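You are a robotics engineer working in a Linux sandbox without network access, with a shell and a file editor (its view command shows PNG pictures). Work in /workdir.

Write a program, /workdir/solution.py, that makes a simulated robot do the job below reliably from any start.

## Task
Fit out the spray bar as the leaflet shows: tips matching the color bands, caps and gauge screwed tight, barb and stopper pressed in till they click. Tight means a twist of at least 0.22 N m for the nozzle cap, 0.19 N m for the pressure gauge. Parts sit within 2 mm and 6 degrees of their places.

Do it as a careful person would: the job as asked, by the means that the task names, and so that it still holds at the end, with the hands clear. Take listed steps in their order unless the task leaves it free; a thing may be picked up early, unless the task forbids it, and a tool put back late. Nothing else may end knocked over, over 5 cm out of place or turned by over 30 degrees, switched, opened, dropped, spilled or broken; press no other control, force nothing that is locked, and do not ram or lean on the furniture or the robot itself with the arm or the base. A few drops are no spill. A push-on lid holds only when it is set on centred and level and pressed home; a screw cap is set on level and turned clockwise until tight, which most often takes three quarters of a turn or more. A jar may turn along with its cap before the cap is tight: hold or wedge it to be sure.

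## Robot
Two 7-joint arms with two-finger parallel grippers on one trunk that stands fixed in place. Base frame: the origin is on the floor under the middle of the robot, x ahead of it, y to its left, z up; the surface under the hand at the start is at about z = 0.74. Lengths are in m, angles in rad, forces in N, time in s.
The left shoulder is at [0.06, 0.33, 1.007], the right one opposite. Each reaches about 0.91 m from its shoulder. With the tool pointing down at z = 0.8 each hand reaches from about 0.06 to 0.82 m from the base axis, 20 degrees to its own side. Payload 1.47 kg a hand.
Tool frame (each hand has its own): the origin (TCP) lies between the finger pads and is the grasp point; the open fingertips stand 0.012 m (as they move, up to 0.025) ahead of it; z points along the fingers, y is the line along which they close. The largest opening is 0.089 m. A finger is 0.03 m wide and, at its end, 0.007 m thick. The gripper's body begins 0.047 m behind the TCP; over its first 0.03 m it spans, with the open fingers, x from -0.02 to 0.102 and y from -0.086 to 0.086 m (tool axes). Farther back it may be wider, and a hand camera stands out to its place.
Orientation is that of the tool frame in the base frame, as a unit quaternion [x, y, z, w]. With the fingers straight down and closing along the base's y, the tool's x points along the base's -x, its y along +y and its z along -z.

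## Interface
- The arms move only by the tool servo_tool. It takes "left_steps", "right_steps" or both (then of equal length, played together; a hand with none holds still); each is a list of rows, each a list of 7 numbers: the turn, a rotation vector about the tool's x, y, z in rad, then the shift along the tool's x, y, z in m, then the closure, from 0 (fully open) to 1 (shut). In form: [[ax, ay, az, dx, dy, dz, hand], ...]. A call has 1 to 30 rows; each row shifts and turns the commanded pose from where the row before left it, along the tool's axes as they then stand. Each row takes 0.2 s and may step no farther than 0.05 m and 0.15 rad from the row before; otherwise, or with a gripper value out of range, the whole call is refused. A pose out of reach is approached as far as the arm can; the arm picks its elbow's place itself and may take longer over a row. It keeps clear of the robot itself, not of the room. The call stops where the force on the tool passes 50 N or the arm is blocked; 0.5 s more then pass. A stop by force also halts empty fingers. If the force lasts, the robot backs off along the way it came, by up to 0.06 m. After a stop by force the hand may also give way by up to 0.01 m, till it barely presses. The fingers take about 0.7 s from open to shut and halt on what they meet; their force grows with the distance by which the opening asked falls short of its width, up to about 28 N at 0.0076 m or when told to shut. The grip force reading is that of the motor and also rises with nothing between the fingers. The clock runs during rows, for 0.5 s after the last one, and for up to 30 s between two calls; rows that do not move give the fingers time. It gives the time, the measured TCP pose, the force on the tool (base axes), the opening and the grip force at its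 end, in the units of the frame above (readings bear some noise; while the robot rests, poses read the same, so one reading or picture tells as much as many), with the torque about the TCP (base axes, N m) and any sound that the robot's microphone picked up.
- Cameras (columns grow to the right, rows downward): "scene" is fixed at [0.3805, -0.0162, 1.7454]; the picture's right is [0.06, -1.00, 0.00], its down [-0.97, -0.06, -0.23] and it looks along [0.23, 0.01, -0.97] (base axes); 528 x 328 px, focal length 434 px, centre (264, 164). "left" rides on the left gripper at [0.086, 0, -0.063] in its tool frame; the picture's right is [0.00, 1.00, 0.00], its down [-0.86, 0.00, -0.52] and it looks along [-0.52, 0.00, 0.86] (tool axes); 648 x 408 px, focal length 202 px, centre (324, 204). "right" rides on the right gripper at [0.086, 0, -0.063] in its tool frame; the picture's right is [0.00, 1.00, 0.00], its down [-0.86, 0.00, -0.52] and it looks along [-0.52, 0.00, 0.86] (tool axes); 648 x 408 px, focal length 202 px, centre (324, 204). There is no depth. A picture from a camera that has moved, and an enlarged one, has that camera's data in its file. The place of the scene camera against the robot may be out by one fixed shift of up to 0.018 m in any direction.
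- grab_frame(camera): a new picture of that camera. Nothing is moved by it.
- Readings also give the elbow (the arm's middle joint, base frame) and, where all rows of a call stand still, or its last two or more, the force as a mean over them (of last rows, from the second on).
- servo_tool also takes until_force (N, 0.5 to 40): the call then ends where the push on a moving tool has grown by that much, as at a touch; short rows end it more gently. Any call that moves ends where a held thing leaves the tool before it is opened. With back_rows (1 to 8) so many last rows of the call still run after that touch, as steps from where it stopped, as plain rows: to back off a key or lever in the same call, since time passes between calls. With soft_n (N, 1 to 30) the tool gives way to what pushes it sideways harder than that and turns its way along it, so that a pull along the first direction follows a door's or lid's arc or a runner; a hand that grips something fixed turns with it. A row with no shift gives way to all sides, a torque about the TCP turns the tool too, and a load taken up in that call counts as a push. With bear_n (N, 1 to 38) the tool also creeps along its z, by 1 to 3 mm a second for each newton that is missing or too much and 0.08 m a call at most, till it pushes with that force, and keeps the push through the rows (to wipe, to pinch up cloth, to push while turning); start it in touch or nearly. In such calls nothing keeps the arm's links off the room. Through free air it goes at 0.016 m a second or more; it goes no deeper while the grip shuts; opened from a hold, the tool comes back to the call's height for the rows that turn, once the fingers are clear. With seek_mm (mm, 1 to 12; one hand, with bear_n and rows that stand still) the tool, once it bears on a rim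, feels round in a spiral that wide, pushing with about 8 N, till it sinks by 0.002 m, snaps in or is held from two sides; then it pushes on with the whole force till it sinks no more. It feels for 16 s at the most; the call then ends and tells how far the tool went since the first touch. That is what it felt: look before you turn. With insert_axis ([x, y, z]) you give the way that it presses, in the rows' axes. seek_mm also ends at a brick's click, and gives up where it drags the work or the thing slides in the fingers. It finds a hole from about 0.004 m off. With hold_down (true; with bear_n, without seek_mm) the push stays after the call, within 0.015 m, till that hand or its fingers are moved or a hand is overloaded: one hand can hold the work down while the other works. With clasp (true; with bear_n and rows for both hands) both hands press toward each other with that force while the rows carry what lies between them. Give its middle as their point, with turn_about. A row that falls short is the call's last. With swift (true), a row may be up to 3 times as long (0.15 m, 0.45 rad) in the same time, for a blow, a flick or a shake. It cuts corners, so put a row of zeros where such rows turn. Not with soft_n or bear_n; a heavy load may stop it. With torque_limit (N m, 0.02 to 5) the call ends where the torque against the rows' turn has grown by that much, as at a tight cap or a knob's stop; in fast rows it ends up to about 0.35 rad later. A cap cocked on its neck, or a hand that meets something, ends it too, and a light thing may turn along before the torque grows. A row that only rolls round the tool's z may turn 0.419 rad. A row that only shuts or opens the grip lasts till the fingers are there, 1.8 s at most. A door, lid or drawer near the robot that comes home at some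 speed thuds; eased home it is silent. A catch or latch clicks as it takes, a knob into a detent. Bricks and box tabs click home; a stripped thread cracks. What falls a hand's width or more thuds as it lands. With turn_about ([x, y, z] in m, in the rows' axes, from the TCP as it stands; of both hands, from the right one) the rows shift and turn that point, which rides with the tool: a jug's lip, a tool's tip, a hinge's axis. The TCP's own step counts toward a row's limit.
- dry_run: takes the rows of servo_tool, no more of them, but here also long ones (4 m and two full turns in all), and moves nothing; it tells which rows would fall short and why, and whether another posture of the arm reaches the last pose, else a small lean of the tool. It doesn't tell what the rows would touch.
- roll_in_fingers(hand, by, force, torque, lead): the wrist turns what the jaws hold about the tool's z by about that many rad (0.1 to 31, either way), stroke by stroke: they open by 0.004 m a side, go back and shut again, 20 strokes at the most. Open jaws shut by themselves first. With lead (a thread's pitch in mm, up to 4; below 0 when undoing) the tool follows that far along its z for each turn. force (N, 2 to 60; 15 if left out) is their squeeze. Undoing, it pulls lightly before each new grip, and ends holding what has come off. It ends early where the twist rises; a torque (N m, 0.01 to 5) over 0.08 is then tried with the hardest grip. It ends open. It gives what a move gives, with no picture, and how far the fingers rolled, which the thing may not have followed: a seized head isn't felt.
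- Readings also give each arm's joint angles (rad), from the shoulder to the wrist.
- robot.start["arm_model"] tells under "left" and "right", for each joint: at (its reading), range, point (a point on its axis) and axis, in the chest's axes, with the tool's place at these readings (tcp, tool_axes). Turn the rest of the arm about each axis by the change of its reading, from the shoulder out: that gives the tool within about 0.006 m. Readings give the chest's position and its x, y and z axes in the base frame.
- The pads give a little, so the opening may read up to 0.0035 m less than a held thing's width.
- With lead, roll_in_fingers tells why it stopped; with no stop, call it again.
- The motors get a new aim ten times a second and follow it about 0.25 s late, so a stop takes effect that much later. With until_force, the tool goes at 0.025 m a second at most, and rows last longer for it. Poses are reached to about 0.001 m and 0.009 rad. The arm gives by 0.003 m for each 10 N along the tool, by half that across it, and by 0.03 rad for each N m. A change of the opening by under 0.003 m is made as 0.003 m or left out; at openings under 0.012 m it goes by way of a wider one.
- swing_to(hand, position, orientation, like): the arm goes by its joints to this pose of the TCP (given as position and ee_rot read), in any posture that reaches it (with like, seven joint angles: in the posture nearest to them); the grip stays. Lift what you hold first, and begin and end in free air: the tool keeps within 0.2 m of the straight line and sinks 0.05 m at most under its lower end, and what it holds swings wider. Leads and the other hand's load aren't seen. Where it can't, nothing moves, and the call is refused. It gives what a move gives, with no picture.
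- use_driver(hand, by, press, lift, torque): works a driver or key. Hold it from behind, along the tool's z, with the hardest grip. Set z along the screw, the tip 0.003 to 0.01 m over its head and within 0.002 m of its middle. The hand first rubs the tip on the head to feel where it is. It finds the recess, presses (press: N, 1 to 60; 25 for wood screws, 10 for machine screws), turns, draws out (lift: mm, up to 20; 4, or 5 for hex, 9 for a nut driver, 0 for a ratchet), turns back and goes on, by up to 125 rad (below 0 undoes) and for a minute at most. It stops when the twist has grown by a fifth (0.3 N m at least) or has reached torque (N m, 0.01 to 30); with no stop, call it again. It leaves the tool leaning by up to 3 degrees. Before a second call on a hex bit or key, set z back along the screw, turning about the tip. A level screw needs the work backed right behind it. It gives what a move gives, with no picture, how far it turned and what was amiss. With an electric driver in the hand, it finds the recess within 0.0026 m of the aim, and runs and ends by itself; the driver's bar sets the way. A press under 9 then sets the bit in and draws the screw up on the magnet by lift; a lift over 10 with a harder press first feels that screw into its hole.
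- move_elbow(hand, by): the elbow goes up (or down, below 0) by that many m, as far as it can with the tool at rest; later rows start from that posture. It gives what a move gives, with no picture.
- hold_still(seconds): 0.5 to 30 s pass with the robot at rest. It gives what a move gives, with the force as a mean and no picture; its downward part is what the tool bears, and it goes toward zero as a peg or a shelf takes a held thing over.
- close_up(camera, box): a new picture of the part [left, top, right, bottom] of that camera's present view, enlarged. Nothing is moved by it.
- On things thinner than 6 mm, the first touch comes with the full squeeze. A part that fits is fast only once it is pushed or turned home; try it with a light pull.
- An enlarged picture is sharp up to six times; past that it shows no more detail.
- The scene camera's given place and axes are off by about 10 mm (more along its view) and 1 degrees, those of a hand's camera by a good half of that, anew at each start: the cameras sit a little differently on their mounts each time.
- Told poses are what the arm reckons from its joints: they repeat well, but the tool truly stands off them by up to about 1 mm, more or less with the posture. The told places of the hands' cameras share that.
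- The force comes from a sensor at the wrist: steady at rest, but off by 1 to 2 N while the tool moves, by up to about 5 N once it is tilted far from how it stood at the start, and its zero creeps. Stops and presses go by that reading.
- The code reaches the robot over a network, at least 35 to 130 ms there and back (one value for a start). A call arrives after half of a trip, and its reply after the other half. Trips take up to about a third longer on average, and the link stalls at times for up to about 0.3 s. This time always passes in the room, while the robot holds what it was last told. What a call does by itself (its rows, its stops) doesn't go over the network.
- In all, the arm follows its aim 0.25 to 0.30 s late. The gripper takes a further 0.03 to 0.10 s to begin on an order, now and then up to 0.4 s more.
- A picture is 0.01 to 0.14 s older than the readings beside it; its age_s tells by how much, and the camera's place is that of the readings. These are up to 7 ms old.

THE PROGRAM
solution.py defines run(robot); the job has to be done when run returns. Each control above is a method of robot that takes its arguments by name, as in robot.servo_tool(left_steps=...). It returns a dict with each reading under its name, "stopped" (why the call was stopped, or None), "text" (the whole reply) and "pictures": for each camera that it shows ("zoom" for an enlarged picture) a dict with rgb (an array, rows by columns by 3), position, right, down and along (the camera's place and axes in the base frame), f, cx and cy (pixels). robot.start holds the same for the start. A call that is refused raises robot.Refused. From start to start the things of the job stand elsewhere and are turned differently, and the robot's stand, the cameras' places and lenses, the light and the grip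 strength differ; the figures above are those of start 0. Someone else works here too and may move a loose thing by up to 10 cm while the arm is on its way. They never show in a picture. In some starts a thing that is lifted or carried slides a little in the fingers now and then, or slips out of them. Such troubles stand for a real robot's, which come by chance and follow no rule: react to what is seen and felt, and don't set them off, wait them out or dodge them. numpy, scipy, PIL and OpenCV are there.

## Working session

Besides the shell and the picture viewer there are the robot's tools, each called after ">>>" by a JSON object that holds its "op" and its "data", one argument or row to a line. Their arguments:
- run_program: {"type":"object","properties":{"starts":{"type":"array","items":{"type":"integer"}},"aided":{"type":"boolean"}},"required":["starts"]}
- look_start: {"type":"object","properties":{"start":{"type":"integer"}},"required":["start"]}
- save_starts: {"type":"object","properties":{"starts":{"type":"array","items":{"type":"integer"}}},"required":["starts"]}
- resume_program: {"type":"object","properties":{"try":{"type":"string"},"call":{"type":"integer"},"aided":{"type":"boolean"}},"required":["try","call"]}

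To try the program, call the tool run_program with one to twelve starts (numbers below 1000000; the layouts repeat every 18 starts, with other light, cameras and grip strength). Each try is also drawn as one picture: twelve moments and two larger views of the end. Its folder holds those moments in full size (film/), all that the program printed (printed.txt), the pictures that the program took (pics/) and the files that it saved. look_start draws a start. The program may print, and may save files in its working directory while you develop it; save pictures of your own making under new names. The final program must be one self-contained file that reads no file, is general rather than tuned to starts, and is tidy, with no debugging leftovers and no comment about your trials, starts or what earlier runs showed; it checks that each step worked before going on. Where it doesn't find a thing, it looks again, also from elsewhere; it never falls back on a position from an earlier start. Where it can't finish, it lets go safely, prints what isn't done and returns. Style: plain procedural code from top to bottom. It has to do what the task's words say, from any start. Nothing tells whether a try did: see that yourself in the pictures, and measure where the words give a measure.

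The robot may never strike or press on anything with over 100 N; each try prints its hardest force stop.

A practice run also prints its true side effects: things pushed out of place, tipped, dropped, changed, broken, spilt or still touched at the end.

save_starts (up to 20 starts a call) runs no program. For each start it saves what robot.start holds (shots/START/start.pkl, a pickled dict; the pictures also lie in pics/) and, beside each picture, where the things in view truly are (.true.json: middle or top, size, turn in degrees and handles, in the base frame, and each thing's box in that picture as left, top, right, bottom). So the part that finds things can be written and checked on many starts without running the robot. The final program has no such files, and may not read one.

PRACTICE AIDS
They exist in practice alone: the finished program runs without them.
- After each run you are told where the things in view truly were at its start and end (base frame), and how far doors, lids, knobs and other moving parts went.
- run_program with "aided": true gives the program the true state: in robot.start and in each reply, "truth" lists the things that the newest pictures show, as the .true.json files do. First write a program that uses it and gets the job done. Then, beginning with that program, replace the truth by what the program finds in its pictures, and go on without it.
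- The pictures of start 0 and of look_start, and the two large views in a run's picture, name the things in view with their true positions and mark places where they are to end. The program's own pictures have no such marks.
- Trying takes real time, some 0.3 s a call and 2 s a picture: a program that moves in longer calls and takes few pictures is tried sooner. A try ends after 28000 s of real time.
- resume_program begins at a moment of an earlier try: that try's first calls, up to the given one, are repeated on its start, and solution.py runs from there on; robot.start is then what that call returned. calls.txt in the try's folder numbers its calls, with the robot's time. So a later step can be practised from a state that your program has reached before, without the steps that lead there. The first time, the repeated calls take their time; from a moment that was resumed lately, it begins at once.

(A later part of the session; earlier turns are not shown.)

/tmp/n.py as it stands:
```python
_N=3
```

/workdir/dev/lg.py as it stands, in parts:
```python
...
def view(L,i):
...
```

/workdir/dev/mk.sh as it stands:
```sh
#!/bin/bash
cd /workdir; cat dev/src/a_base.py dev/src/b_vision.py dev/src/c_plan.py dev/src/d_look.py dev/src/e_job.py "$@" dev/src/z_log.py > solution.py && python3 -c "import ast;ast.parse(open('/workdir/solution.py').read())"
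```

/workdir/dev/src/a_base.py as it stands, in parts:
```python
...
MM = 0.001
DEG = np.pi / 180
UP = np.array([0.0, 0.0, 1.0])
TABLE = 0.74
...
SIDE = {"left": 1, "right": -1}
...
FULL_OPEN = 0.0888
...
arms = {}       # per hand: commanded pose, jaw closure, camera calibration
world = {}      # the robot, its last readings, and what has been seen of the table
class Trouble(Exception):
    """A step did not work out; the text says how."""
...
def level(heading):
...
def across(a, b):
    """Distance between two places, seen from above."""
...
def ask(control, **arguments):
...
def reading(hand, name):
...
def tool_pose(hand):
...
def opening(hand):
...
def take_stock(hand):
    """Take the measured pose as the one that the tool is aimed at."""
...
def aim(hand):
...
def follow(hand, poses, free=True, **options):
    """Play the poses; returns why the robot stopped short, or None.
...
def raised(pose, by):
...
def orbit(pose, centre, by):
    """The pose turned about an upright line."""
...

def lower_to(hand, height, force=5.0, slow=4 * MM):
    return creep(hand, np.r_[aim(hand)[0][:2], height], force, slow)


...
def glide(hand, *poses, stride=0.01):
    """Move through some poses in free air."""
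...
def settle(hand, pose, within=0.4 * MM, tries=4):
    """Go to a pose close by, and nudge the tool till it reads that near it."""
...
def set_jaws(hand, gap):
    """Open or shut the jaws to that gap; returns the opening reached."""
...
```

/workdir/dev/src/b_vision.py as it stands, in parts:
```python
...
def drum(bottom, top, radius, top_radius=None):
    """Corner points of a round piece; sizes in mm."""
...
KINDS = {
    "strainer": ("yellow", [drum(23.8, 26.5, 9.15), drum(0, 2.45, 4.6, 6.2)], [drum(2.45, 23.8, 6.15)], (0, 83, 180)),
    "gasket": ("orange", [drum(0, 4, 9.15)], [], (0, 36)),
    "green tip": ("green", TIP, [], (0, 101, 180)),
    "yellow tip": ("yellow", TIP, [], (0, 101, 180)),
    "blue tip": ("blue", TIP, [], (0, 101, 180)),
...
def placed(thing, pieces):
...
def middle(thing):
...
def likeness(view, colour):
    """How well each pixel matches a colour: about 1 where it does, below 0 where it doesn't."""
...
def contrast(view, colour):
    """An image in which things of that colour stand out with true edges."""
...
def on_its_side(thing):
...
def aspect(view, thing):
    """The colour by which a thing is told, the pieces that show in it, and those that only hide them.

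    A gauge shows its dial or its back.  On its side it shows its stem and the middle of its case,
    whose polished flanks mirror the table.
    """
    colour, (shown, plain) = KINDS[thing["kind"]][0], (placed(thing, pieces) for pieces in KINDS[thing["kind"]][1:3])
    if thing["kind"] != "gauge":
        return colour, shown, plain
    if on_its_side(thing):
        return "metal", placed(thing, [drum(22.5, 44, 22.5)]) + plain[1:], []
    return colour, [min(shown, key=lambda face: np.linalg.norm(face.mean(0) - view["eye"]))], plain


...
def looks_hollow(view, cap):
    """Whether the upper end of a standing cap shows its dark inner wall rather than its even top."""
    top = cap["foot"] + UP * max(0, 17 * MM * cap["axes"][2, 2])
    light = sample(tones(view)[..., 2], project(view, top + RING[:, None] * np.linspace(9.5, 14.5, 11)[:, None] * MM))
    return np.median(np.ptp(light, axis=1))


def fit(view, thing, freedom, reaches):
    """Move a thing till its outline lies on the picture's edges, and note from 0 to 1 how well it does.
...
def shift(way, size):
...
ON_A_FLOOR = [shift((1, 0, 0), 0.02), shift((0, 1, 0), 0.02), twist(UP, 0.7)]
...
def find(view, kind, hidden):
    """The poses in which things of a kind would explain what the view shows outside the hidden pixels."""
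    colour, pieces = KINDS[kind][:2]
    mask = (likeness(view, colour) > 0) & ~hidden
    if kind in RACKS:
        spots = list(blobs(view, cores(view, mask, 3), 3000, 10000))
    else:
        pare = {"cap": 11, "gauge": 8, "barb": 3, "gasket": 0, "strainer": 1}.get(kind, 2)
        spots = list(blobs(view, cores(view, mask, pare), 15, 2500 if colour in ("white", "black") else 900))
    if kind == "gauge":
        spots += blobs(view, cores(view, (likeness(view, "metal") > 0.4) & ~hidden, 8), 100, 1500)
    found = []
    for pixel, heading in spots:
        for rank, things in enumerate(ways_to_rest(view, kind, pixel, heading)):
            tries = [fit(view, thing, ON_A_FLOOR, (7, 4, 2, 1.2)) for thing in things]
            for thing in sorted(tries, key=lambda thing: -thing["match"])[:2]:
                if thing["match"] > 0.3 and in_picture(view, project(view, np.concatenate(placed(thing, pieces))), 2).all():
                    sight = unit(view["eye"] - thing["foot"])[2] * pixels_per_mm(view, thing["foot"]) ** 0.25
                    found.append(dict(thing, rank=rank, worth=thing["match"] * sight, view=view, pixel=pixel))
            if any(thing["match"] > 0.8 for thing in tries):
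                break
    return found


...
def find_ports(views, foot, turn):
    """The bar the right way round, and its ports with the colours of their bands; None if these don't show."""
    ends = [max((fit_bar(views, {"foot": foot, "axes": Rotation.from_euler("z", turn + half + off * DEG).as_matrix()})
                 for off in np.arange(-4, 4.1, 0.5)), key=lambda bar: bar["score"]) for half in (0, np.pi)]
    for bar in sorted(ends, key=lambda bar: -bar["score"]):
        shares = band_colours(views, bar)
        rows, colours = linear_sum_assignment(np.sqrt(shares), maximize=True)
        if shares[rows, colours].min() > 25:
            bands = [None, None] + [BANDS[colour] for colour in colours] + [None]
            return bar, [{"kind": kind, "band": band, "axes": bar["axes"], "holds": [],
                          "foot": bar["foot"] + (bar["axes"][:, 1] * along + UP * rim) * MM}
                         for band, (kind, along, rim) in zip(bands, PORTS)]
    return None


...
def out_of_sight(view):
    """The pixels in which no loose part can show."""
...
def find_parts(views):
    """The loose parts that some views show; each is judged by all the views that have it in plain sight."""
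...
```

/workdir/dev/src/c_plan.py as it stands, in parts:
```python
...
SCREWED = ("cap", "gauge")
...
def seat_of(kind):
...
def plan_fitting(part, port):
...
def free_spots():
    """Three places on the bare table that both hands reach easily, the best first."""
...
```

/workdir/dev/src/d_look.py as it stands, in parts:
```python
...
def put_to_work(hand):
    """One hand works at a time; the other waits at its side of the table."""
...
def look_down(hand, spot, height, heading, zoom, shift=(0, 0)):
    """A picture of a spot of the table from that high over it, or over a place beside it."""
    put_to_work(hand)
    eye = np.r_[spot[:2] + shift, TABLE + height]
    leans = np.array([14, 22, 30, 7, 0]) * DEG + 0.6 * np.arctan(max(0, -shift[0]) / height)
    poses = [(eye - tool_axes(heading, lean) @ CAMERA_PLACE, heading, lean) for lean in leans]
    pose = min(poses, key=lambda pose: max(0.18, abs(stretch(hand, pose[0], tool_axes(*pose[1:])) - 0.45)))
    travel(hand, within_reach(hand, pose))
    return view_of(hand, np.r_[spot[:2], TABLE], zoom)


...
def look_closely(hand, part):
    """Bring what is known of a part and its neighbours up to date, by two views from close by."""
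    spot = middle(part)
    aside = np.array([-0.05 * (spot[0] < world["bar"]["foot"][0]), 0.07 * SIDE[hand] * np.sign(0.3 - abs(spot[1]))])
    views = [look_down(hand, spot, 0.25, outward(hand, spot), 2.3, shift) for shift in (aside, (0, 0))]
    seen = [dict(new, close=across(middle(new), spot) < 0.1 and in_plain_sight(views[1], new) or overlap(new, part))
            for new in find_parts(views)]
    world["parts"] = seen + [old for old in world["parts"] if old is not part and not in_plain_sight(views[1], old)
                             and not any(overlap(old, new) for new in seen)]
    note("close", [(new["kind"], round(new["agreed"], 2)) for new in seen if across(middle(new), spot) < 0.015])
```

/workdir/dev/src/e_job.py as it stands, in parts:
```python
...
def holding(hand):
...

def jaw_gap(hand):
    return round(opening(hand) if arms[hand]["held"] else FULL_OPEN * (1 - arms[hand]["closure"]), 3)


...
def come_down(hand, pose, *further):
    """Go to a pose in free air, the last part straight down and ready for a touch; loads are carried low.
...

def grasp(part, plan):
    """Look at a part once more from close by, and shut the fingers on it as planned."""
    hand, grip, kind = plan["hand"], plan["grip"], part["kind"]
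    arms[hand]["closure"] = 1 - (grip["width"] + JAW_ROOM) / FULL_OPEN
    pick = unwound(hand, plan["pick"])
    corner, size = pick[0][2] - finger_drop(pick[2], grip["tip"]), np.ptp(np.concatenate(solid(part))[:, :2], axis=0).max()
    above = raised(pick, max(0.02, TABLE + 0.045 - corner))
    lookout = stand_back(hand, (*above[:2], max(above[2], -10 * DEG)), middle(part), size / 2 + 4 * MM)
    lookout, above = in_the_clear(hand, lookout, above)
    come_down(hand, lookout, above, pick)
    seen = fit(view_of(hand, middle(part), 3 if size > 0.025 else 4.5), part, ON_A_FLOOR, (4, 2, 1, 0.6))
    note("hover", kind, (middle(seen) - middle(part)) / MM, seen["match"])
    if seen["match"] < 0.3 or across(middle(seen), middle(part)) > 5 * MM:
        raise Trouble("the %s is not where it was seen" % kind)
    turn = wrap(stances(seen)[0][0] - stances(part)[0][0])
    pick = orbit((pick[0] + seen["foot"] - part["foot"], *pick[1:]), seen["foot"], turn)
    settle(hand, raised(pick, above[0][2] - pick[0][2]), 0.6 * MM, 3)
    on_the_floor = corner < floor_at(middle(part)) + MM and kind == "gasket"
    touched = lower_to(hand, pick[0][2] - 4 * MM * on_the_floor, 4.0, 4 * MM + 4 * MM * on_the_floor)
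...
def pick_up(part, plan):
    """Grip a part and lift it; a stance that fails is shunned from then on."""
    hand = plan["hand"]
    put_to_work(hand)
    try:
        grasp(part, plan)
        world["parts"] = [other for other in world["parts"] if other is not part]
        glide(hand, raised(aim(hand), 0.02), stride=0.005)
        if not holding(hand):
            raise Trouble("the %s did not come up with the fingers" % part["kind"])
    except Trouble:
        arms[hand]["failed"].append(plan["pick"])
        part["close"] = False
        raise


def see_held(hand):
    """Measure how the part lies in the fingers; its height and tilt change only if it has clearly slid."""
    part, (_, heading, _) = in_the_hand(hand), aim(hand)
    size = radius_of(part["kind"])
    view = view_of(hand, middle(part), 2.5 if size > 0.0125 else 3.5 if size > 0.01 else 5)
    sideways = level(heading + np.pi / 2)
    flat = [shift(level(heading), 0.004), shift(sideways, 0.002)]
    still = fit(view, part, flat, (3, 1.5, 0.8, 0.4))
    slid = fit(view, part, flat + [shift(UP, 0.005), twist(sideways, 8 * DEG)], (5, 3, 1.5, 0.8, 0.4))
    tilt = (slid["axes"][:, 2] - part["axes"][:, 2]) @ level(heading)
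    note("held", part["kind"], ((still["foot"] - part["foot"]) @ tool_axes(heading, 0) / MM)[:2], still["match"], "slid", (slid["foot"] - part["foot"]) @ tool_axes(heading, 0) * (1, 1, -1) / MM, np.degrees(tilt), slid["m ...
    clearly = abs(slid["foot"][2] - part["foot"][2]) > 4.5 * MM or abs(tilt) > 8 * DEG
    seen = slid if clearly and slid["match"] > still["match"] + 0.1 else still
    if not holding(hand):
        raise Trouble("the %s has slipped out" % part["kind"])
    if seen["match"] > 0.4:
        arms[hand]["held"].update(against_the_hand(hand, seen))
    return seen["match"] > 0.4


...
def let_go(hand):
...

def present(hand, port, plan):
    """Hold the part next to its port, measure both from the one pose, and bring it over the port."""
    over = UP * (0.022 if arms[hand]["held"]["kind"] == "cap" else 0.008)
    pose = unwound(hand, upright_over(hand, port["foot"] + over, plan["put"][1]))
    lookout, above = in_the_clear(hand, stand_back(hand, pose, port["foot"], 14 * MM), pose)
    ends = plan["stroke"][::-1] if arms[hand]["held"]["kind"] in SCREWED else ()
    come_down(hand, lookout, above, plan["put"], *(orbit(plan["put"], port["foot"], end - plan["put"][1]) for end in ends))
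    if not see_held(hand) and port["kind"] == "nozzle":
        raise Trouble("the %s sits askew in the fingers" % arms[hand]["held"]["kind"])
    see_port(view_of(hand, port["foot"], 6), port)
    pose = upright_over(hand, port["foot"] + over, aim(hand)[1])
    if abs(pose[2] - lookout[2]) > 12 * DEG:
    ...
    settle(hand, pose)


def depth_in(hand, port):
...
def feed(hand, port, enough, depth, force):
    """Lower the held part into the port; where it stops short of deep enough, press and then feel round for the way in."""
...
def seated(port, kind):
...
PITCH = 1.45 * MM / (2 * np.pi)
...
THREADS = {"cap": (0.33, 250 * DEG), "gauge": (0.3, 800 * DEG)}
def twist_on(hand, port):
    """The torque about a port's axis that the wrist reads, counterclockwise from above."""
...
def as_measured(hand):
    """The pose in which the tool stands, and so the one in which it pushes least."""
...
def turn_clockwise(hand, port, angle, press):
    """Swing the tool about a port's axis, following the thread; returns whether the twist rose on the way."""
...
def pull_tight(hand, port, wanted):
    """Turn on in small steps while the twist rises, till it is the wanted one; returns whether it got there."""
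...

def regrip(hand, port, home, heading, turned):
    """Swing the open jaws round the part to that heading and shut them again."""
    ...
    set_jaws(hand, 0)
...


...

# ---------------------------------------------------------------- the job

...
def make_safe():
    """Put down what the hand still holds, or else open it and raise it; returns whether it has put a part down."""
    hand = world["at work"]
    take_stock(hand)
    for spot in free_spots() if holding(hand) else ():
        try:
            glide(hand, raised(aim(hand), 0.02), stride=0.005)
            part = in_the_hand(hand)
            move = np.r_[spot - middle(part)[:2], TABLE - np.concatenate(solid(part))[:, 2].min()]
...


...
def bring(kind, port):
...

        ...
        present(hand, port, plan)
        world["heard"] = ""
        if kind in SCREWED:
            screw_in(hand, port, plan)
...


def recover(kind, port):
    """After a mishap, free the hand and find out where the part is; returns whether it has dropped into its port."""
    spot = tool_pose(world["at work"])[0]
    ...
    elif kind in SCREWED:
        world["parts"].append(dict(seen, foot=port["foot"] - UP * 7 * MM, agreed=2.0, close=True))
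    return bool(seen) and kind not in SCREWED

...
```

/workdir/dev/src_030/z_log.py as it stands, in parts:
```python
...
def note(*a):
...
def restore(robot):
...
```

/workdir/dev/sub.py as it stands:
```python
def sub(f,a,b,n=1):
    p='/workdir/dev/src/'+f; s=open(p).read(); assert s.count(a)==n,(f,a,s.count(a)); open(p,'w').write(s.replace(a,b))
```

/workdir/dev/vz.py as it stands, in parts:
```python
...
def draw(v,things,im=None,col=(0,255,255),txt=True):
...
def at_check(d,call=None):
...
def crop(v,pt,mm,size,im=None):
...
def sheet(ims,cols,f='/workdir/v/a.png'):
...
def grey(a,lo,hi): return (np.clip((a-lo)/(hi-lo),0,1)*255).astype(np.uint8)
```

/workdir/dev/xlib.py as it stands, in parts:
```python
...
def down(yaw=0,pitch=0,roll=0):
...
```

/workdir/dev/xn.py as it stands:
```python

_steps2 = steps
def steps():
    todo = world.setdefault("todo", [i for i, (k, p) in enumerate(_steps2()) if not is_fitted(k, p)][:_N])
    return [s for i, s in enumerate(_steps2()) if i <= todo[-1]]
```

View /workdir/v/a.png

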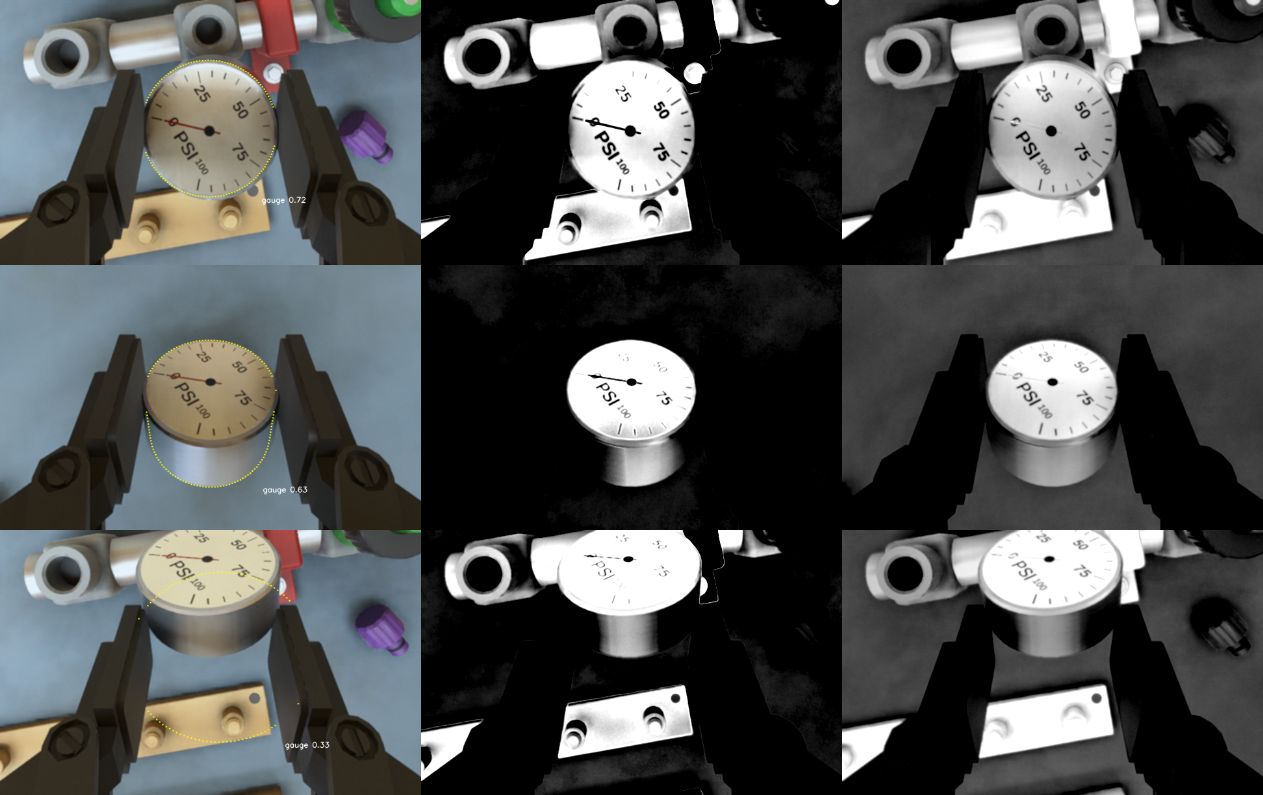

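```bash
cd /workdir; cp -r dev/src dev/src_033; cat > /tmp/e.py <<'E'
exec(open('/workdir/dev/sub.py').read())
# 1 upside-down cap
sub('b_vision.py','''    A gauge shows its dial or its back.  On its side it shows its stem and the middle of its case,
    whose polished flanks mirror the table.
    """
    colour, (shown, plain) = KINDS[thing["kind"]][0], (placed(thing, pieces) for pieces in KINDS[thing["kind"]][1:3])
''','''    A cap on its head shows its dark hollow.  A gauge shows its dial or its back; on its side it shows
    its stem and the middle of its case, whose polished flanks mirror the table.
    """
    colour, (shown, plain) = KINDS[thing["kind"]][0], (placed(thing, pieces) for pieces in KINDS[thing["kind"]][1:3])
    if thing["kind"] == "cap" and thing["axes"][2, 2] < -0.9:
        return colour, placed(thing, [drum(0, 0, 14)]), []
''')
sub('b_vision.py','''    return np.median(np.ptp(light, axis=1))
''','''    return np.median(np.ptp(light, axis=1)) > 0.35
''')
sub('b_vision.py','''            tries = [fit(view, thing, ON_A_FLOOR, (7, 4, 2, 1.2)) for thing in things]
''','''            tries = [fit(view, thing, ON_A_FLOOR, (7, 4, 2, 1.2)) for thing in things]
            if kind == "cap":
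                tries = [cap for cap in tries if on_its_side(cap) or looks_hollow(view, cap) == (cap["axes"][2, 2] < 0)]
''')
sub('d_look.py','''    """Bring what is known of a part and its neighbours up to date, by two views from close by."""
''','''    """Bring what is known of a part and its neighbours up to date, by two views from close by.

    A cap on its side looks the same either way round, so it keeps the way that it was thought to face.
    """
''')
sub('d_look.py','''    world["parts"] = seen + [old''','''    for new in seen:
        if all(cap["kind"] == "cap" and on_its_side(cap) for cap in (new, part)) and new["axes"][:, 2] @ part["axes"][:, 2] < 0:
            new.update(foot=2 * middle(new) - new["foot"], axes=new["axes"] * (-1, 1, -1))
    world["parts"] = seen + [old''')
# 2 make_safe
sub('e_job.py','''def jaw_gap(hand):''','''def gripping(hand):
    """Whether the held part is still between the jaws, however it may have slid."""
    return arms[hand]["held"] is not None and opening(hand) > FULL_OPEN * (1 - arms[hand]["closure"]) + 2 * MM


def jaw_gap(hand):''')
sub('e_job.py','''    """Put down what the hand still holds, or else open it and raise it; returns whether it has put a part down."""
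    hand = world["at work"]
    take_stock(hand)
    for spot in free_spots() if holding(hand) else ():
        try:
            glide(hand, raised(aim(hand), 0.02), stride=0.005)
''','''    """Put down what the hand still holds, unless that is fast in a port, and raise the open hand.

    Returns whether it has put a part down.
    """
    hand = world["at work"]
    ask("hold_still", seconds=1.0)
    take_stock(hand)
    for spot in free_spots() if gripping(hand) else ():
        try:
            if lower_to(hand, aim(hand)[0][2] + 0.02, 9.0, 0.02):
                break
''')
sub('e_job.py','''            if not holding(hand):
                break
    if holding(hand):
        lower_to(hand, TABLE, 3.0)''','''            if not gripping(hand):
                break
    if gripping(hand):
        lower_to(hand, TABLE, 3.0)''')
sub('e_job.py','lower_to(','move_upright(',open('/workdir/dev/src/e_job.py').read().count('lower_to('))
sub('a_base.py','''def lower_to(hand, height, force=5.0, slow=4 * MM):
''','''def move_upright(hand, height, force=5.0, slow=4 * MM):
''')
# 3 screw on
sub('b_vision.py','''"axes": bar["axes"], "holds": [],''','''"axes": bar["axes"], "holds": [], "turned": 0.0,''')
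sub('e_job.py','''def grasp(part, plan):
    """Look at a part once more from close by, and shut the fingers on it as planned."""''','''def grasp(part, plan, *further):
    """Look at a part once more from close by, and shut the fingers on it as planned."""''')
sub('e_job.py','''    come_down(hand, lookout, above, pick)
''','''    come_down(hand, lookout, above, pick, *further)
''')
sub('e_job.py','''    ends = plan["stroke"][::-1] if arms[hand]["held"]["kind"] in SCREWED else ()
    come_down(hand, lookout, above, plan["put"], *(orbit(plan["put"], port["foot"], end - plan["put"][1]) for end in ends))
    if not see_held(hand) and port["kind"] == "nozzle":''','''    ends = stroke_ends(port, plan) if arms[hand]["held"]["kind"] in SCREWED else ()
    come_down(hand, lookout, above, plan["put"], *ends)
    if not see_held(hand) and port["kind"] in ("nozzle", "gauge port"):''')
sub('e_job.py','''def present(hand, port, plan):''','''def stroke_ends(port, plan):
    """The tool poses in which a screwing stroke ends and begins."""
    return [orbit(plan["put"], port["foot"], heading - plan["put"][1]) for heading in plan["stroke"][::-1]]


def present(hand, port, plan):''')
sub('e_job.py','''    seen = slid if clearly and slid["match"] > still["match"] + 0.1 else still''','''    seen = slid if still["match"] < 0.4 or clearly and slid["match"] > still["match"] + 0.1 else still''')
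s=open('/workdir/dev/src/e_job.py').read()
a=s.index('def regrip('); b=s.index('# ---------------------------------------------------------------- the job')
s=s[:a]+'''def regrip(hand, port, home, heading):
    """Swing the open jaws round the part to that heading and shut them again."""
    pose = raised(orbit(home, port["foot"], heading - home[1]), -max(0, port["turned"]) * PITCH)
    turns = np.linspace(aim(hand)[1] - heading, 0, int(abs(aim(hand)[1] - heading) / 0.12) + 2)[1:]
    follow(hand, [orbit(pose, port["foot"], turn) for turn in turns])
    settle(hand, pose, MM, 1)
    set_jaws(hand, 0)
    if not holding(hand):
        raise Trouble("the %s is no longer on its port" % arms[hand]["held"]["kind"])


def unscrew(hand, port, home, stroke):
    """Turn a part back off its thread; ends holding it."""
    while port["turned"] > -0.5:
        set_jaws(hand, arms[hand]["held"]["width"] + 9 * MM)
        regrip(hand, port, home, stroke[1])
        start, turns = as_measured(hand), np.linspace(0, stroke[0] - stroke[1], 24)[1:]
        follow(hand, [raised(orbit(start, port["foot"], turn), turn * PITCH) for turn in turns], free=False)
        port["turned"] -= turns[-1]


def screw_in(hand, port, plan):
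    """Set the held cap or gauge on its thread and turn it clockwise, stroke by stroke, till it is tight."""
    kind, width = arms[hand]["held"]["kind"], arms[hand]["held"]["width"]
    wanted, least_turn = THREADS[kind]
    feed(hand, port, 6 * MM if kind == "cap" else 4 * MM, seat_of(kind)[0] + MM, 10.0)
    home, most_turn = raised(aim(hand), port["turned"] * PITCH), port["turned"] + least_turn + 4 * np.pi
    stroke = np.array(plan["stroke"]) + home[1] - plan["put"][1]
    while port["turned"] < most_turn:
        start, tight = aim(hand)[1], False
        while not tight and aim(hand)[1] > stroke[1] + 5 * DEG:
            if turn_clockwise(hand, port, aim(hand)[1] - stroke[1], 2.5 * MM * (port["turned"] < np.pi)):
                tight = pull_tight(hand, port, wanted)
        port["turned"] += start - aim(hand)[1]
        loaded = twist_on(hand, port)
        force = reading(hand, "wrist_force")
        set_jaws(hand, width + 9 * MM)
        note("turn", np.degrees(port["turned"]), (tool_pose(hand)[0] - home[0])[2] / MM, depth_in(hand, port) / MM, force, loaded - twist_on(hand, port), tight, world["heard"])
        if tight and loaded - twist_on(hand, port) > 0.85 * wanted:
            if port["turned"] > least_turn:
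                return let_go(hand)
            unscrew(hand, port, home, stroke)
            raise Trouble("the %s was cocked on its thread" % kind)
        regrip(hand, port, home, stroke[0])
    raise Trouble("the %s does not get tight" % kind)


def screw_on(port, kind):
    """Take hold of a cap or gauge that already stands on its port, and screw it tight."""
    part = seated(port, kind)
    part["foot"] = part["foot"] + UP * 3 * MM
    plan = plan_fitting(part, port)
    if not plan:
        raise Trouble("the %s cannot be gripped on its port" % kind)
    hand, plan["pick"] = plan["hand"], raised(plan["put"], 3 * MM)
    arms[hand]["failed"].append(plan["put"])
    port["holds"].append(part)
    put_to_work(hand)
    grasp(part, plan, *stroke_ends(port, plan))
    port["holds"].pop()
    screw_in(hand, port, plan)


'''+s[b:]
open('/workdir/dev/src/e_job.py','w').write(s)
sub('e_job.py','''        world["heard"] = ""
        if kind in SCREWED:''','''        world["heard"], port["turned"] = "", 0.0
        if kind in SCREWED:''')
sub('e_job.py','''    """After a mishap, free the hand and find out where the part is; returns whether it has dropped into its port."""''','''    """After a mishap, free the hand and find out where the part is; returns whether it is in its port."""''')
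sub('e_job.py','''        world["parts"].append(dict(seen, foot=port["foot"] - UP * 7 * MM, agreed=2.0, close=True))
    return bool(seen) and kind not in SCREWED''','''        screw_on(port, kind)
    return bool(seen)''')
E
python3 /tmp/e.py; grep -n 'move_upright' dev/src/*.py | wc -l; python3 - <<'E'
exec(open('/workdir/dev/vz.py').read())
L=at_check('runs/031_start75',697)
vs=[view(L,i) for i,v in enumerate(L['views']) if v['call'] in (741,744)]
for p in find_parts(vs): print(p['kind'],middle(p).round(4),p['axes'][2,2].round(2),round(p['agreed'],2))
for cs,hv in (((800,803),808),((863,866),871),((921,924),929)):
    vs=[view(L,i) for i,v in enumerate(L['views']) if cs[0]-2<=v['call']<=cs[1]]
    ps=[p for p in find_parts(vs) if p['kind']=='cap']
    h=[view(L,i) for i,v in enumerate(L['views']) if v['call']==hv][0]
    for p in ps:
        f=fit(h,p,ON_A_FLOOR,(4,2,1,0.6)); print(len(vs),p['kind'],middle(p).round(4),p['axes'][2,2].round(2),round(p['agreed'],2),'hover',round(f['match'],2),((f['foot']-p['foot'])/MM).round(1))
E
```

```text
8
stopper [ 0.5213 -0.2414  0.7518] 0.0 0.75
cap [ 0.6087 -0.3349  0.7485] -1.0 0.55
2 cap [ 0.5489 -0.1285  0.7485] -1.0 0.63 hover 0.78 [0.3 0.4 0. ]
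2 cap [ 0.5493 -0.1292  0.7485] -1.0 0.61 hover 0.75 [0.4 0.1 0. ]
2 cap [ 0.5498 -0.1294  0.7485] -1.0 0.62 hover 0.75 [0.2 0.2 0. ]
```

```bash
cd /workdir; python3 dev/mkstate.py runs/031_start75; cat > dev/xr2.py <<'E'

def begin(robot):
    restore(robot)
    for port in world["ports"]:
        port.setdefault("turned", 0.0)
    for hand in SIDE:
        arms[hand]["aim"] = (None, 0.0, 0.0)
        take_stock(hand)
        arms[hand]["closure"] = 1 - opening(hand) / FULL_OPEN
    world["at work"] = min(SIDE, key=lambda hand: abs(tool_pose(hand)[0][1]))
E
sed -n '738,752p' runs/031_start75/calls.txt | cut -c1-120; python3 dev/mkstate.py runs/031_start75 675
```

```text
offset 0 [(48, 'strainer'), (82, 'strainer'), (118, 'strainer'), (151, 'strainer'), (191, 'gasket'), (235, 'gasket'), (274, 'gasket'), (315, 'gasket'), (356, 'green tip'), (391, 'yellow tip'), (426, 'blue tip'), (455, 'red tip'), (490, 'cap'), (551, 'cap'), (602, 'cap'), (677, 'cap')]
738 966.9 s servo_tool
739 968.0 s swing_to
740 969.7 s servo_tool
741 969.8 s close_up
742 969.9 s dry_run
743 971.4 s servo_tool
744 971.5 s close_up
745 972.7 s dry_run
746 976.1 s servo_tool
747 976.1 s dry_run
748 976.9 s servo_tool
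749 977.0 s close_up
750 978.8 s servo_tool
751 979.6 s servo_tool
752 982.6 s servo_toolTraceback (most recent call last):
  File "/workdir/dev/mkstate.py", line 7, in <module>
    k=int(sys.argv[2]); open('/workdir/dev/state.py','w').write('\n_STATE=%r\n'%base64.b64encode(zlib.compress(L['chk'][k])))
                                                                                                               ~~~~~~~~^^^
KeyError: 675
```

```bash
cd /workdir; python3 dev/mkstate.py runs/031_start75 677; echo "_N=1" > /tmp/n.py; dev/mk.sh dev/state.py dev/xr2.py /tmp/n.py dev/xn.py; echo ok
```

```text
resume 031_start75 call 677
ok
```

>>> {"op": "resume_program", "data": {
  "try": "031_start75",
  "call": 744
}}

```text
start 75: the program ran to its end; ended at 1227 s after 157 calls; force stops 0; side effects: none; picture: runs/034_start75/film.png
truly, at the start (base frame, m): tip strainer middle [0.44, 0.059, 0.753], turned 179.0 degrees; tip gasket middle [0.59, 0.12, 0.757], turned -90.0 degrees; green spray tip middle [0.635, -0.416, 0.75], turned -43.0 degrees; tip strainer middle [0.58, -0.141, 0.753], turned 83.0 degrees; tip gasket middle [0.595, 0.087, 0.748], turned -89.0 degrees; yellow spray tip middle [0.37, -0.054, 0.75], turned 148.0 degrees; tip strainer middle [0.649, -0.216, 0.753], turned 147.0 degrees; tip gasket middle [0.59, 0.02, 0.757], turned -90.0 degrees; blue spray tip middle [0.662, -0.124, 0.75], turned 64.0 degrees; tip strainer middle [0.437, -0.361, 0.753], turned -60.0 degrees; tip gasket middle [0.591, -0.043, 0.753], turned -102.0 degrees; red spray tip middle [0.449, -0.178, 0.75], turned 133.0 degrees; nozzle cap middle [0.732, 0.137, 0.749], turned 24.0 degrees; nozzle cap middle [0.657, -0.363, 0.749], turned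 -63.0 degrees; nozzle cap middle [0.678, -0.519, 0.749], turned -93.0 degrees; nozzle cap middle [0.519, -0.175, 0.749], turned -166.0 degrees
truly, at the end (base frame, m): tip strainer middle [0.7, -0.11, 0.799], turned 98.0 degrees; tip gasket middle [0.699, -0.11, 0.815], turned -109.0 degrees; green spray tip middle [0.7, -0.11, 0.827], turned -15.0 degrees; tip strainer middle [0.7, -0.185, 0.8], turned 127.0 degrees; tip gasket middle [0.699, -0.185, 0.815], turned -150.0 degrees; yellow spray tip middle [0.7, -0.185, 0.827], turned -132.0 degrees; tip strainer middle [0.7, -0.26, 0.8], turned 157.0 degrees; tip gasket middle [0.701, -0.26, 0.815], turned -112.0 degrees; blue spray tip middle [0.7, -0.26, 0.827], turned 59.0 degrees; tip strainer middle [0.7, -0.335, 0.8], turned 167.0 degrees; tip gasket middle [0.7, -0.335, 0.815], turned -19.0 degrees; red spray tip middle [0.7, -0.335, 0.827], turned -138.0 degrees; nozzle cap middle [0.7, -0.11, 0.816], turned 10.0 degrees; nozzle cap middle [0.7, -0.26, 0.816], turned -53.0 degrees; nozzle cap middle [0.7, -0.335, 0.816], turned -41.0 degrees; nozzle cap middle [0.7, -0.185, 0.816], turned -98.0 degrees
All parts are fitted.
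```

```bash
cd /workdir; cut -c1-170 runs/034_start75/notes.txt
```

```text
 976 6 close []
 976 6 TROUBLE none cap None
1035 46 close [('cap', 0.6)]
1035 46 PLAN cap [608.6, -334.6] 180 relay left 11.44 [-70.0, 65.0, 325.0, -25.0] -11.5 14.0 0.87
1061 55 hover cap [0.0, -3.5, 0.0] 0.69
1068 59 down False [0.4, -0.2, 1.7] [-1.7, -0.1, 2.8]
1070 61 shut 33.6 28.1 [-3.5, -0.5, 4.2]
1082 67 set [-1.7, 0.8, -0.6] [0.4, 0.3, 0.9]
1101 79 close [('cap', 0.39)]
1101 79 PLAN cap [447.6, 6.4] 90 relay right 3.82 [153.3, -25.0, -35.0, 30.0] -3.5 -14.0 1.0
1110 84 hover cap [-0.9, 0.6, 0.0] 0.89
1116 86 down False [0.0, -0.1, 0.2] [-0.2, -0.1, 0.2]
1117 88 shut 33.1 27.5 [-0.2, 0.2, 0.1]
1134 95 set [-4.2, 2.5, 8.9] [-0.5, 0.1, 0.9]
1142 101 gate [22.2, 13.8] [2.6, 0.5, -2.4, 2.4, 0.4, 1.0, -0.5]
1148 104 close [('cap', 0.66)]
1148 104 PLAN cap [547.0, -126.7] 0  right 1.6 [80.0, 30.0, 0.0, 30.0] 1.5 0.0 0.76
1153 109 hover cap [0.2, -0.3, 0.0] 0.87
1159 112 down False [0.0, 0.3, -0.7] [0.0, 0.2, 0.5]
1160 114 shut 33.6 27.8 [0.6, -0.2, 2.1]
1168 120 held cap [0.9, 0.1] 0.74 slid [-0.6, 0.0, -2.1] 2.19 0.78 33.6
1168 121 port red tip [0.1, 0.2] 0.69
1177 126 feed [0.0, 0.0] True 7.9 -6.1 [0.0, -0.1] [0.6, -0.3, 0.7]
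1181 129 turn 59.85 -2.6 10.5 [2.8, -0.8, 2.9] 0.01 False 
1194 136 turn 179.93 -3.5 11.4 [-0.2, -0.7, 3.4] -0.01 False 
1207 143 turn 299.76 -1.7 9.6 [-0.7, -2.0, 2.9] -0.02 False 
1218 149 pull [43.0]
1218 150 turn 357.75 -1.3 9.2 [-1.0, -1.7, 0.3] 0.29 True 
```

```bash
cd /workdir; cat > dev/t43.py <<'E'
exec(open('/workdir/dev/vz.py').read())
L=at_check('runs/034_start75')
vs=[view(L,i) for i,v in enumerate(L['views']) if 70<=v['call']<=84]
ims=[]
for v in vs:
    fs=[f for f in find(v,'cap',out_of_sight(v)) if across(middle(f),(0.4476,0.0064))<0.03]
    print(v['call'],[(round(f['match'],2),f['rank'],f['axes'][:,2].round(2)) for f in fs])
    pt=np.array([0.4476,0.0064,0.755])
    ims+=[crop(v,pt,40,300),crop(v,pt,40,300,draw(v,fs,txt=False)),crop(v,pt,40,300,grey(likeness(v,'black'),-1,1)),crop(v,pt,40,300,grey(contrast(v,'black'),-1,6))]
sheet(ims,4)
E
python3 dev/t43.py
```

```text
76 []
79 [(0.32, 0, array([0., 0., 1.])), (0.5, 2, array([ 0.89, -0.45,  0.  ])), (0.48, 2, array([-0.9 ,  0.44,  0.  ]))]
84 [(0.33, 0, array([0., 0., 1.])), (0.9, 2, array([ 0.82, -0.57,  0.  ])), (0.89, 2, array([-0.82,  0.57,  0.  ]))]
```

View /workdir/v/a.png

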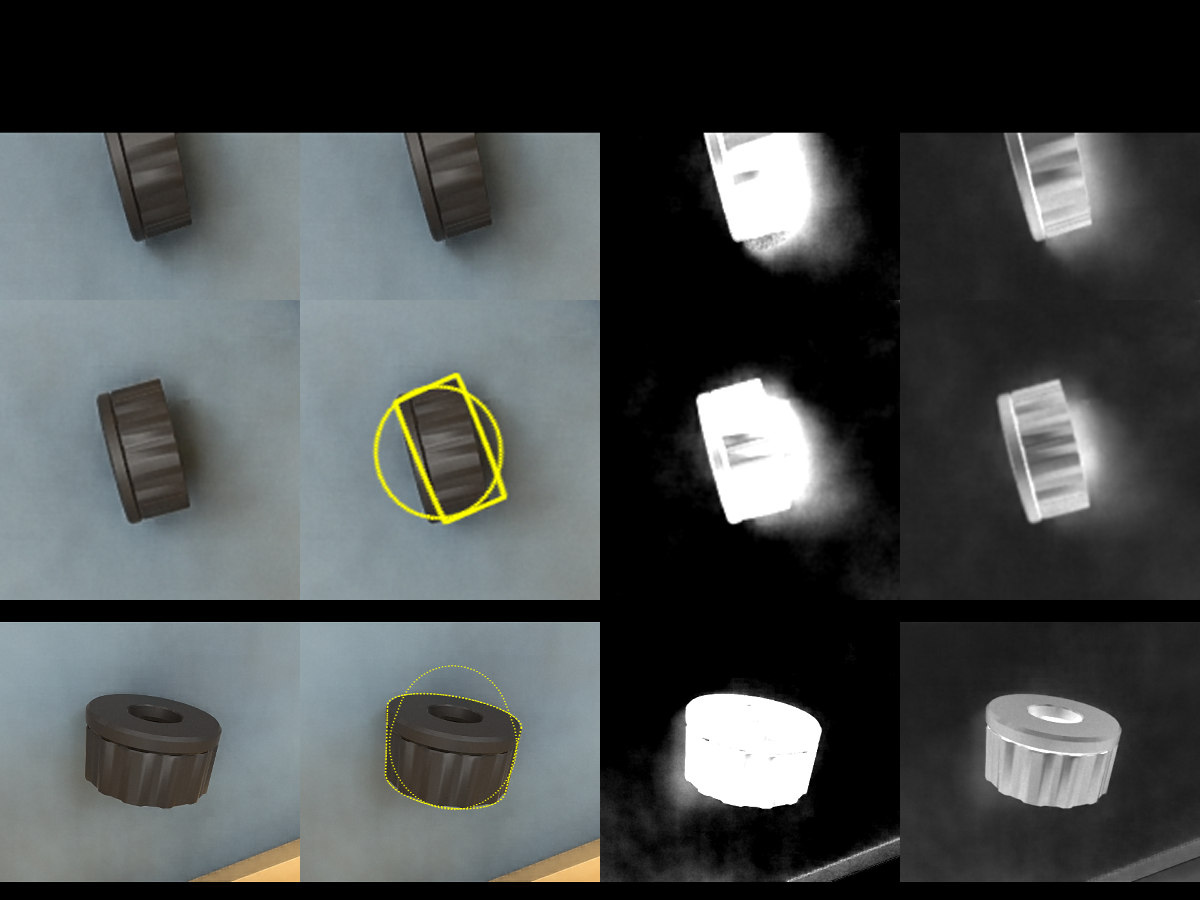

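```bash
cd /workdir; cat dev/t14.py; cat > /tmp/e.py <<'E'
exec(open('/workdir/dev/sub.py').read())
sub('d_look.py','0.6 * np.arctan(max(0, -shift[0]) / height)','0.6 * np.arctan(max(0, -level(heading)[:2] @ shift) / height)')
sub('b_vision.py','''        pare = {"cap": 11, "gauge": 8, "barb": 3, "gasket": 0, "strainer": 1}.get(kind, 2)
        spots = list(blobs(view, cores(view, mask, pare), 15, 2500 if colour in ("white", "black") else 900))
''','''        pares = {"cap": (11, 7), "gauge": (8,), "barb": (3,), "gasket": (0,), "strainer": (1,)}.get(kind, (2,))
        spots = [spot for pare in pares
                 for spot in blobs(view, cores(view, mask, pare), 15, 2500 if colour in ("white", "black") else 900)]
''')
E
python3 /tmp/e.py; nproc; time (ls -d runs/03[01]_start* | xargs -P 4 -n 1 python3 dev/t14.py 2>&1 | cut -c1-200)
```

```text
< truncated: earlier output is in /tmp/bash_jobs.1000/762d60de28c7/stdout >
23,203 t9
28 10 bar [700. -34.] 0 gauge(509,-99 t0 m0.87) stopper(665,26 t90 m0.77) barb(545,1 t97 m0.73) strainer(731,-187 t83 m0.37) strainer(732,-247 t83 m0.36) MISS [] low 0.50 7 17s
27 9 bar [700. -36.] 0 gauge(344,-277 t0 m0.82) stopper(588,2 t90 m0.80) barb(377,-122 t97 m0.68) cap(723,167 t90 m0.44) cap(723,-220 t90 m0.34) cap(723,-273 t90 m0.34) MISS [] low 0.65 7 23s
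27 9 bar [700. -36.] 0 gauge(344,-277 t0 m0.82) stopper(588,2 t90 m0.80) barb(377,-122 t97 m0.68) cap(723,167 t90 m0.44) cap(723,-220 t90 m0.34) cap(723,-273 t90 m0.34) MISS [] low 0.65 7 19s
27 9 bar [700. -36.] 0 gauge(344,-277 t0 m0.82) stopper(588,2 t90 m0.80) barb(377,-122 t97 m0.68) cap(723,167 t90 m0.44) cap(723,-220 t90 m0.34) cap(723,-273 t90 m0.34) MISS [] low 0.65 7 20s
29 11 bar [700.  16.] 0 gauge(370,-99 t0 m0.82) stopper(699,-267 t90 m0.83) barb(467,-151 t97 m0.71) MISS [] low 0.56 7 14s
28 10 bar [700. -34.] 0 gauge(509,-99 t0 m0.87) stopper(665,26 t90 m0.77) barb(545,1 t97 m0.73) strainer(731,-187 t83 m0.37) strainer(732,-247 t83 m0.36) MISS [] low 0.50 7 17s
28 10 bar [700. -34.] 0 gauge(509,-99 t0 m0.87) stopper(665,26 t90 m0.77) barb(545,1 t97 m0.73) strainer(731,-187 t83 m0.37) strainer(732,-247 t83 m0.36) MISS [] low 0.50 7 19s
28 10 bar [700. -34.] 0 gauge(509,-99 t0 m0.87) stopper(665,26 t90 m0.77) barb(545,1 t97 m0.73) strainer(731,-187 t83 m0.37) strainer(732,-247 t83 m0.36) MISS [] low 0.50 7 19s
31 13 bar [798. -84.] 0 gauge(624,-422 t0 m0.81) stopper(764,-351 t90 m0.80) barb(648,-86 t97 m0.75) MISS [] low 0.71 7 14s
29 11 bar [700.  16.] 0 gauge(370,-99 t0 m0.82) stopper(699,-267 t90 m0.83) barb(467,-151 t97 m0.71) MISS [] low 0.56 7 15s
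29 11 bar [700.  16.] 0 gauge(370,-99 t0 m0.82) stopper(699,-267 t90 m0.83) barb(467,-151 t97 m0.71) MISS [] low 0.56 7 16s
29 11 bar [700.  16.] 0 gauge(370,-99 t0 m0.82) stopper(699,-267 t90 m0.83) barb(467,-151 t97 m0.71) MISS [] low 0.56 7 16s
32 14 bar [748.  16.] 0 gauge(614,-68 t0 m0.87) stopper(708,-335 t90 m0.80) barb(630,-206 t97 m0.72) cap(774,182 t90 m0.39) strainer(754,211 t83 m0.42) MISS [] low 0.61 7 23s
31 13 bar [798. -84.] 0 gauge(624,-422 t0 m0.81) stopper(764,-351 t90 m0.80) barb(648,-86 t97 m0.75) MISS [] low 0.71 7 13s
31 13 bar [798. -84.] 0 gauge(624,-422 t0 m0.81) stopper(764,-351 t90 m0.80) barb(648,-86 t97 m0.75) MISS [] low 0.71 7 15s
31 13 bar [798. -84.] 0 gauge(624,-422 t0 m0.81) stopper(764,-351 t90 m0.80) barb(648,-86 t97 m0.75) MISS [] low 0.71 7 19s
33 15 bar [ 700. -186.] 0 gauge(378,-523 t0 m0.74) barb(550,-170 t97 m0.69) stopper(667,-157 t90 m0.48) cap(875,-323 t90 m0.36) MISS [] low 0.62 7 12s
32 14 bar [748.  16.] 0 gauge(614,-68 t0 m0.87) stopper(708,-335 t90 m0.80) barb(630,-206 t97 m0.72) cap(774,182 t90 m0.39) strainer(754,211 t83 m0.42) MISS [] low 0.61 7 21s
32 14 bar [748.  16.] 0 gauge(614,-68 t0 m0.87) stopper(708,-335 t90 m0.80) barb(630,-206 t97 m0.72) cap(774,182 t90 m0.39) strainer(754,211 t83 m0.42) MISS [] low 0.61 7 19s
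34 16 bar [750. -84.] 0 gauge(557,-450 t0 m0.84) stopper(675,-222 t90 m0.83) barb(479,11 t97 m0.70) cap(776,-59 t90 m0.40) strainer(760,-295 t83 m0.40) cap(776,-143 t90 m0.33) strainer(757,110 t83 m0.
32 14 bar [748.  16.] 0 gauge(614,-68 t0 m0.87) stopper(708,-335 t90 m0.80) barb(630,-206 t97 m0.72) cap(774,182 t90 m0.39) strainer(754,211 t83 m0.42) MISS [] low 0.61 7 23s
33 15 bar [ 700. -186.] 0 gauge(378,-523 t0 m0.74) barb(550,-170 t97 m0.69) stopper(667,-157 t90 m0.48) cap(875,-323 t90 m0.36) MISS [] low 0.62 7 15s
35 17 bar [700.  16.] 0 gauge(436,-335 t0 m0.79) stopper(482,-188 t90 m0.83) barb(530,-351 t97 m0.77) cap(722,69 t90 m0.36) cap(719,-208 t90 m0.34) MISS [] low 0.61 7 15s
33 15 bar [ 700. -186.] 0 gauge(378,-523 t0 m0.74) barb(550,-170 t97 m0.69) stopper(667,-157 t90 m0.48) cap(875,-323 t90 m0.36) MISS [] low 0.62 7 22s
34 16 bar [750. -84.] 0 gauge(557,-450 t0 m0.84) stopper(675,-222 t90 m0.83) barb(479,11 t97 m0.70) cap(776,-59 t90 m0.40) strainer(760,-295 t83 m0.40) cap(776,-143 t90 m0.33) strainer(757,
Still running in the background as job /tmp/bash_jobs.1000/762d60de28c7 (pid 9816).
```

```bash
cd /workdir; kill -- -$(cat /tmp/bash_jobs.1000/762d60de28c7/pid); head -20 /tmp/bash_jobs.1000/762d60de28c7/stdout | cut -c1-220; cat > /tmp/e.py <<'E'
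exec(open('/workdir/dev/sub.py').read())
sub('b_vision.py','''        pares = {"cap": (11, 7), "gauge": (8,), "barb": (3,), "gasket": (0,), "strainer": (1,)}.get(kind, (2,))
        spots = [spot for pare in pares
                 for spot in blobs(view, cores(view, mask, pare), 15, 2500 if colour in ("white", "black") else 900)]
''','''        pare = {"cap": 11, "gauge": 8, "barb": 3, "gasket": 0, "strainer": 1}.get(kind, 2)
        spots = list(blobs(view, cores(view, mask, pare), 15, 2500 if colour in ("white", "black") else 900))
    if kind == "cap" and view["eye"][2] < TABLE + 0.27:
        spots += blobs(view, cores(view, mask, 7), 15, 400)
''')
E
python3 /tmp/e.py
```

```text
exec(open('/workdir/dev/vz.py').read())
import glob
NAME={'tip strainer':'strainer','tip gasket':'gasket','nozzle cap':'cap'}
def tk(n): return NAME.get(n,n.replace(' spray',''))
for d in sorted(glob.glob('/workdir/runs/017_*'))+sorted(glob.glob('/workdir/runs/010_*'))+['/workdir/runs/011_start0']:
    t=time.time(); L,vs=setup(d); T=[(tk(e['name']),np.array(e['centre'])) for e in truth(L['k'])]
    out=[]
    for p in world['parts']:
        m=middle(p); near=min(T,key=lambda e:across(e[1],m)); dd=across(near[1],m)
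        tilt=round(np.degrees(np.arccos(np.clip(p['axes'][2,2],-1,1))))
        if dd>0.008 or near[0]!=p['kind'] or p['kind'] in('barb','stopper','gauge'):
            out.append('%s(%.0f,%.0f t%d m%.2f%s)'%(p['kind'],m[0]*1e3,m[1]*1e3,tilt,p['agreed'],' IS '+near[0] if dd<0.012 and near[0]!=p['kind'] else ''))
    low=min(p['agreed'] for p in world['parts'] if any(k==p['kind'] and across(middle(p),c)<0.008 for k,c in T))
    miss=['%s(%.0f,%.0f)'%(k,c[0]*1e3,c[1]*1e3) for k,c in T if k in LOOSE and not any(p['kind']==k and across(middle(p),c)<0.008 for p in world['parts'])]
    print(L['k'],L['k']%18,'bar',(world['bar']['foot'][:2]*1e3).round(),round(np.degrees(np.arctan2(world['bar']['axes'][1,0],world['bar']['axes'][0,0]))),' '.join(out),'MISS',miss,'low %.2f'%low,len(vs),'%.0fs'%(time.ti
2
22 4 bar [750. -34.] 0 gauge(768,-319 t0 m0.78) stopper(460,-161 t90 m0.84) barb(654,-455 t97 m0.74) strainer(756,163 t83 m0.43) cap(765,-279 t0 m0.37) strainer(783,127 t83 m0.39) MISS [] low 0.68 7 1
22 4 bar [750. -34.] 0 gauge(768,-319 t0 m0.78) stopper(460,-161 t90 m0.84) barb(654,-455 t97 m0.74) strainer(756,163 t83 m0.43) cap(765,-279 t0 m0.37) strainer(783,127 t83 m0.39) MISS [] low 0.68 7 1
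22 4 bar [750. -34.] 0 gauge(768,-319 t0 m0.78) stopper(460,-161 t90 m0.84) barb(654,-455 t97 m0.74) strainer(756,163 t83 m0.43) cap(765,-279 t0 m0.37) strainer(783,127 t83 m0.39) MISS [] low 0.68 7 1
22 4 bar [750. -34.] 0 gauge(768,-319 t0 m0.78) stopper(460,-161 t90 m0.84) barb(654,-455 t97 m0.74) strainer(756,163 t83 m0.43) cap(765,-279 t0 m0.37) strainer(783,127 t83 m0.39) MISS [] low 0.68 7 1
```

```bash
cd /workdir; python3 dev/mkstate.py runs/031_start64; cat > dev/x12.py <<'E'

def do_the_job():
    port = world["ports"][1]
    world["at work"] = "left"
    world["parts"] = [p for p in world["parts"] if p["kind"] != "gauge"]
    port["turned"] = 60 * DEG
    arms["left"]["held"] = {"kind": "gauge", "width": 0.0496, "foot": np.zeros(3), "axes": np.eye(3)}
    print(recover("gauge", port))
E
python3 dev/calls.py runs/031_start64 1178 1184 | cut -c1-200
```

```text
offset 0 [(48, 'strainer'), (85, 'strainer'), (119, 'strainer'), (159, 'strainer'), (404, 'gasket'), (455, 'gasket'), (601, 'gasket'), (641, 'gasket'), (697, 'green tip'), (729, 'yellow tip'), (767, 'blue tip'), (796, 'red tip'), (833, 'cap'), (887, 'cap'), (966, 'cap'), (1021, 'cap'), (1080, 'gauge'), (1379, 'barb'), (1461, 'stopper')]
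1178 1652.8 l 7 [ 9.3  5.  -2.7] {'torque_limit': 0.2} [692.9 127.4 836.2] h-58.6 l64.4 F [-0.3, -3.0, 6.4] Tz -0.1 w49.1 26.8 left joints allow a turn about the tool's z of: [4.712, -2.269]
1179 1654.3 l 4 [ 5.9  1.4 -0.1] {'torque_limit': 0.2} [695.7 129.2 835.4] h-73.0 l64.6 F [4.7, -4.5, 5.1] Tz -0.06 w49.1 26.4 left hand out of reach, approached as far as the arm can: row 4 (row 4: t
1180 1655.7 l 1 [0. 0. 0.] {} [695.7 129.2 835.3] h-72.9 l64.6 F [1.0, -1.1, 0.0] Tz -0.13 w58.5 0.2 left joints allow a turn about the tool's z of: [4.538, -1.745]
1181 1659.4 l 15 [ 13.4 -24.2   2.3] {} [685.8 109.8 833.6] h27.0 l64.5 F [-0.7, -0.3, 0.9] Tz -0.02 w58.5 0.2 left joints allow a turn about the tool's z of: [5.236, -1.396]
1182 1660.2 l 1 [ 0.7 -0.6  2.5] {} [686.3 108.1 836.2] h24.0 l64.5 F [-0.6, 0.1, 0.7] Tz -0.04 w58.5 0.1 left joints allow a turn about the tool's z of: [5.236, -1.396]
1183 1661.2 l 1 [0. 0. 0.] {} [686.3 108.2 836.2] h24.2 l64.5 F [-0.8, -0.2, 0.5] Tz -0.03 w64.4 0.1 left joints allow a turn about the tool's z of: [5.236, -1.396]
1184 1662.8 l 5 [-0.   0.1 30. ] {} [686.7 108.1 866.7] h24.1 l64.5 F [-1.2, 0.0, 0.5] Tz -0.08 w64.4 0.0 left joints allow a turn about the tool's z of: [5.236, -1.571]
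```

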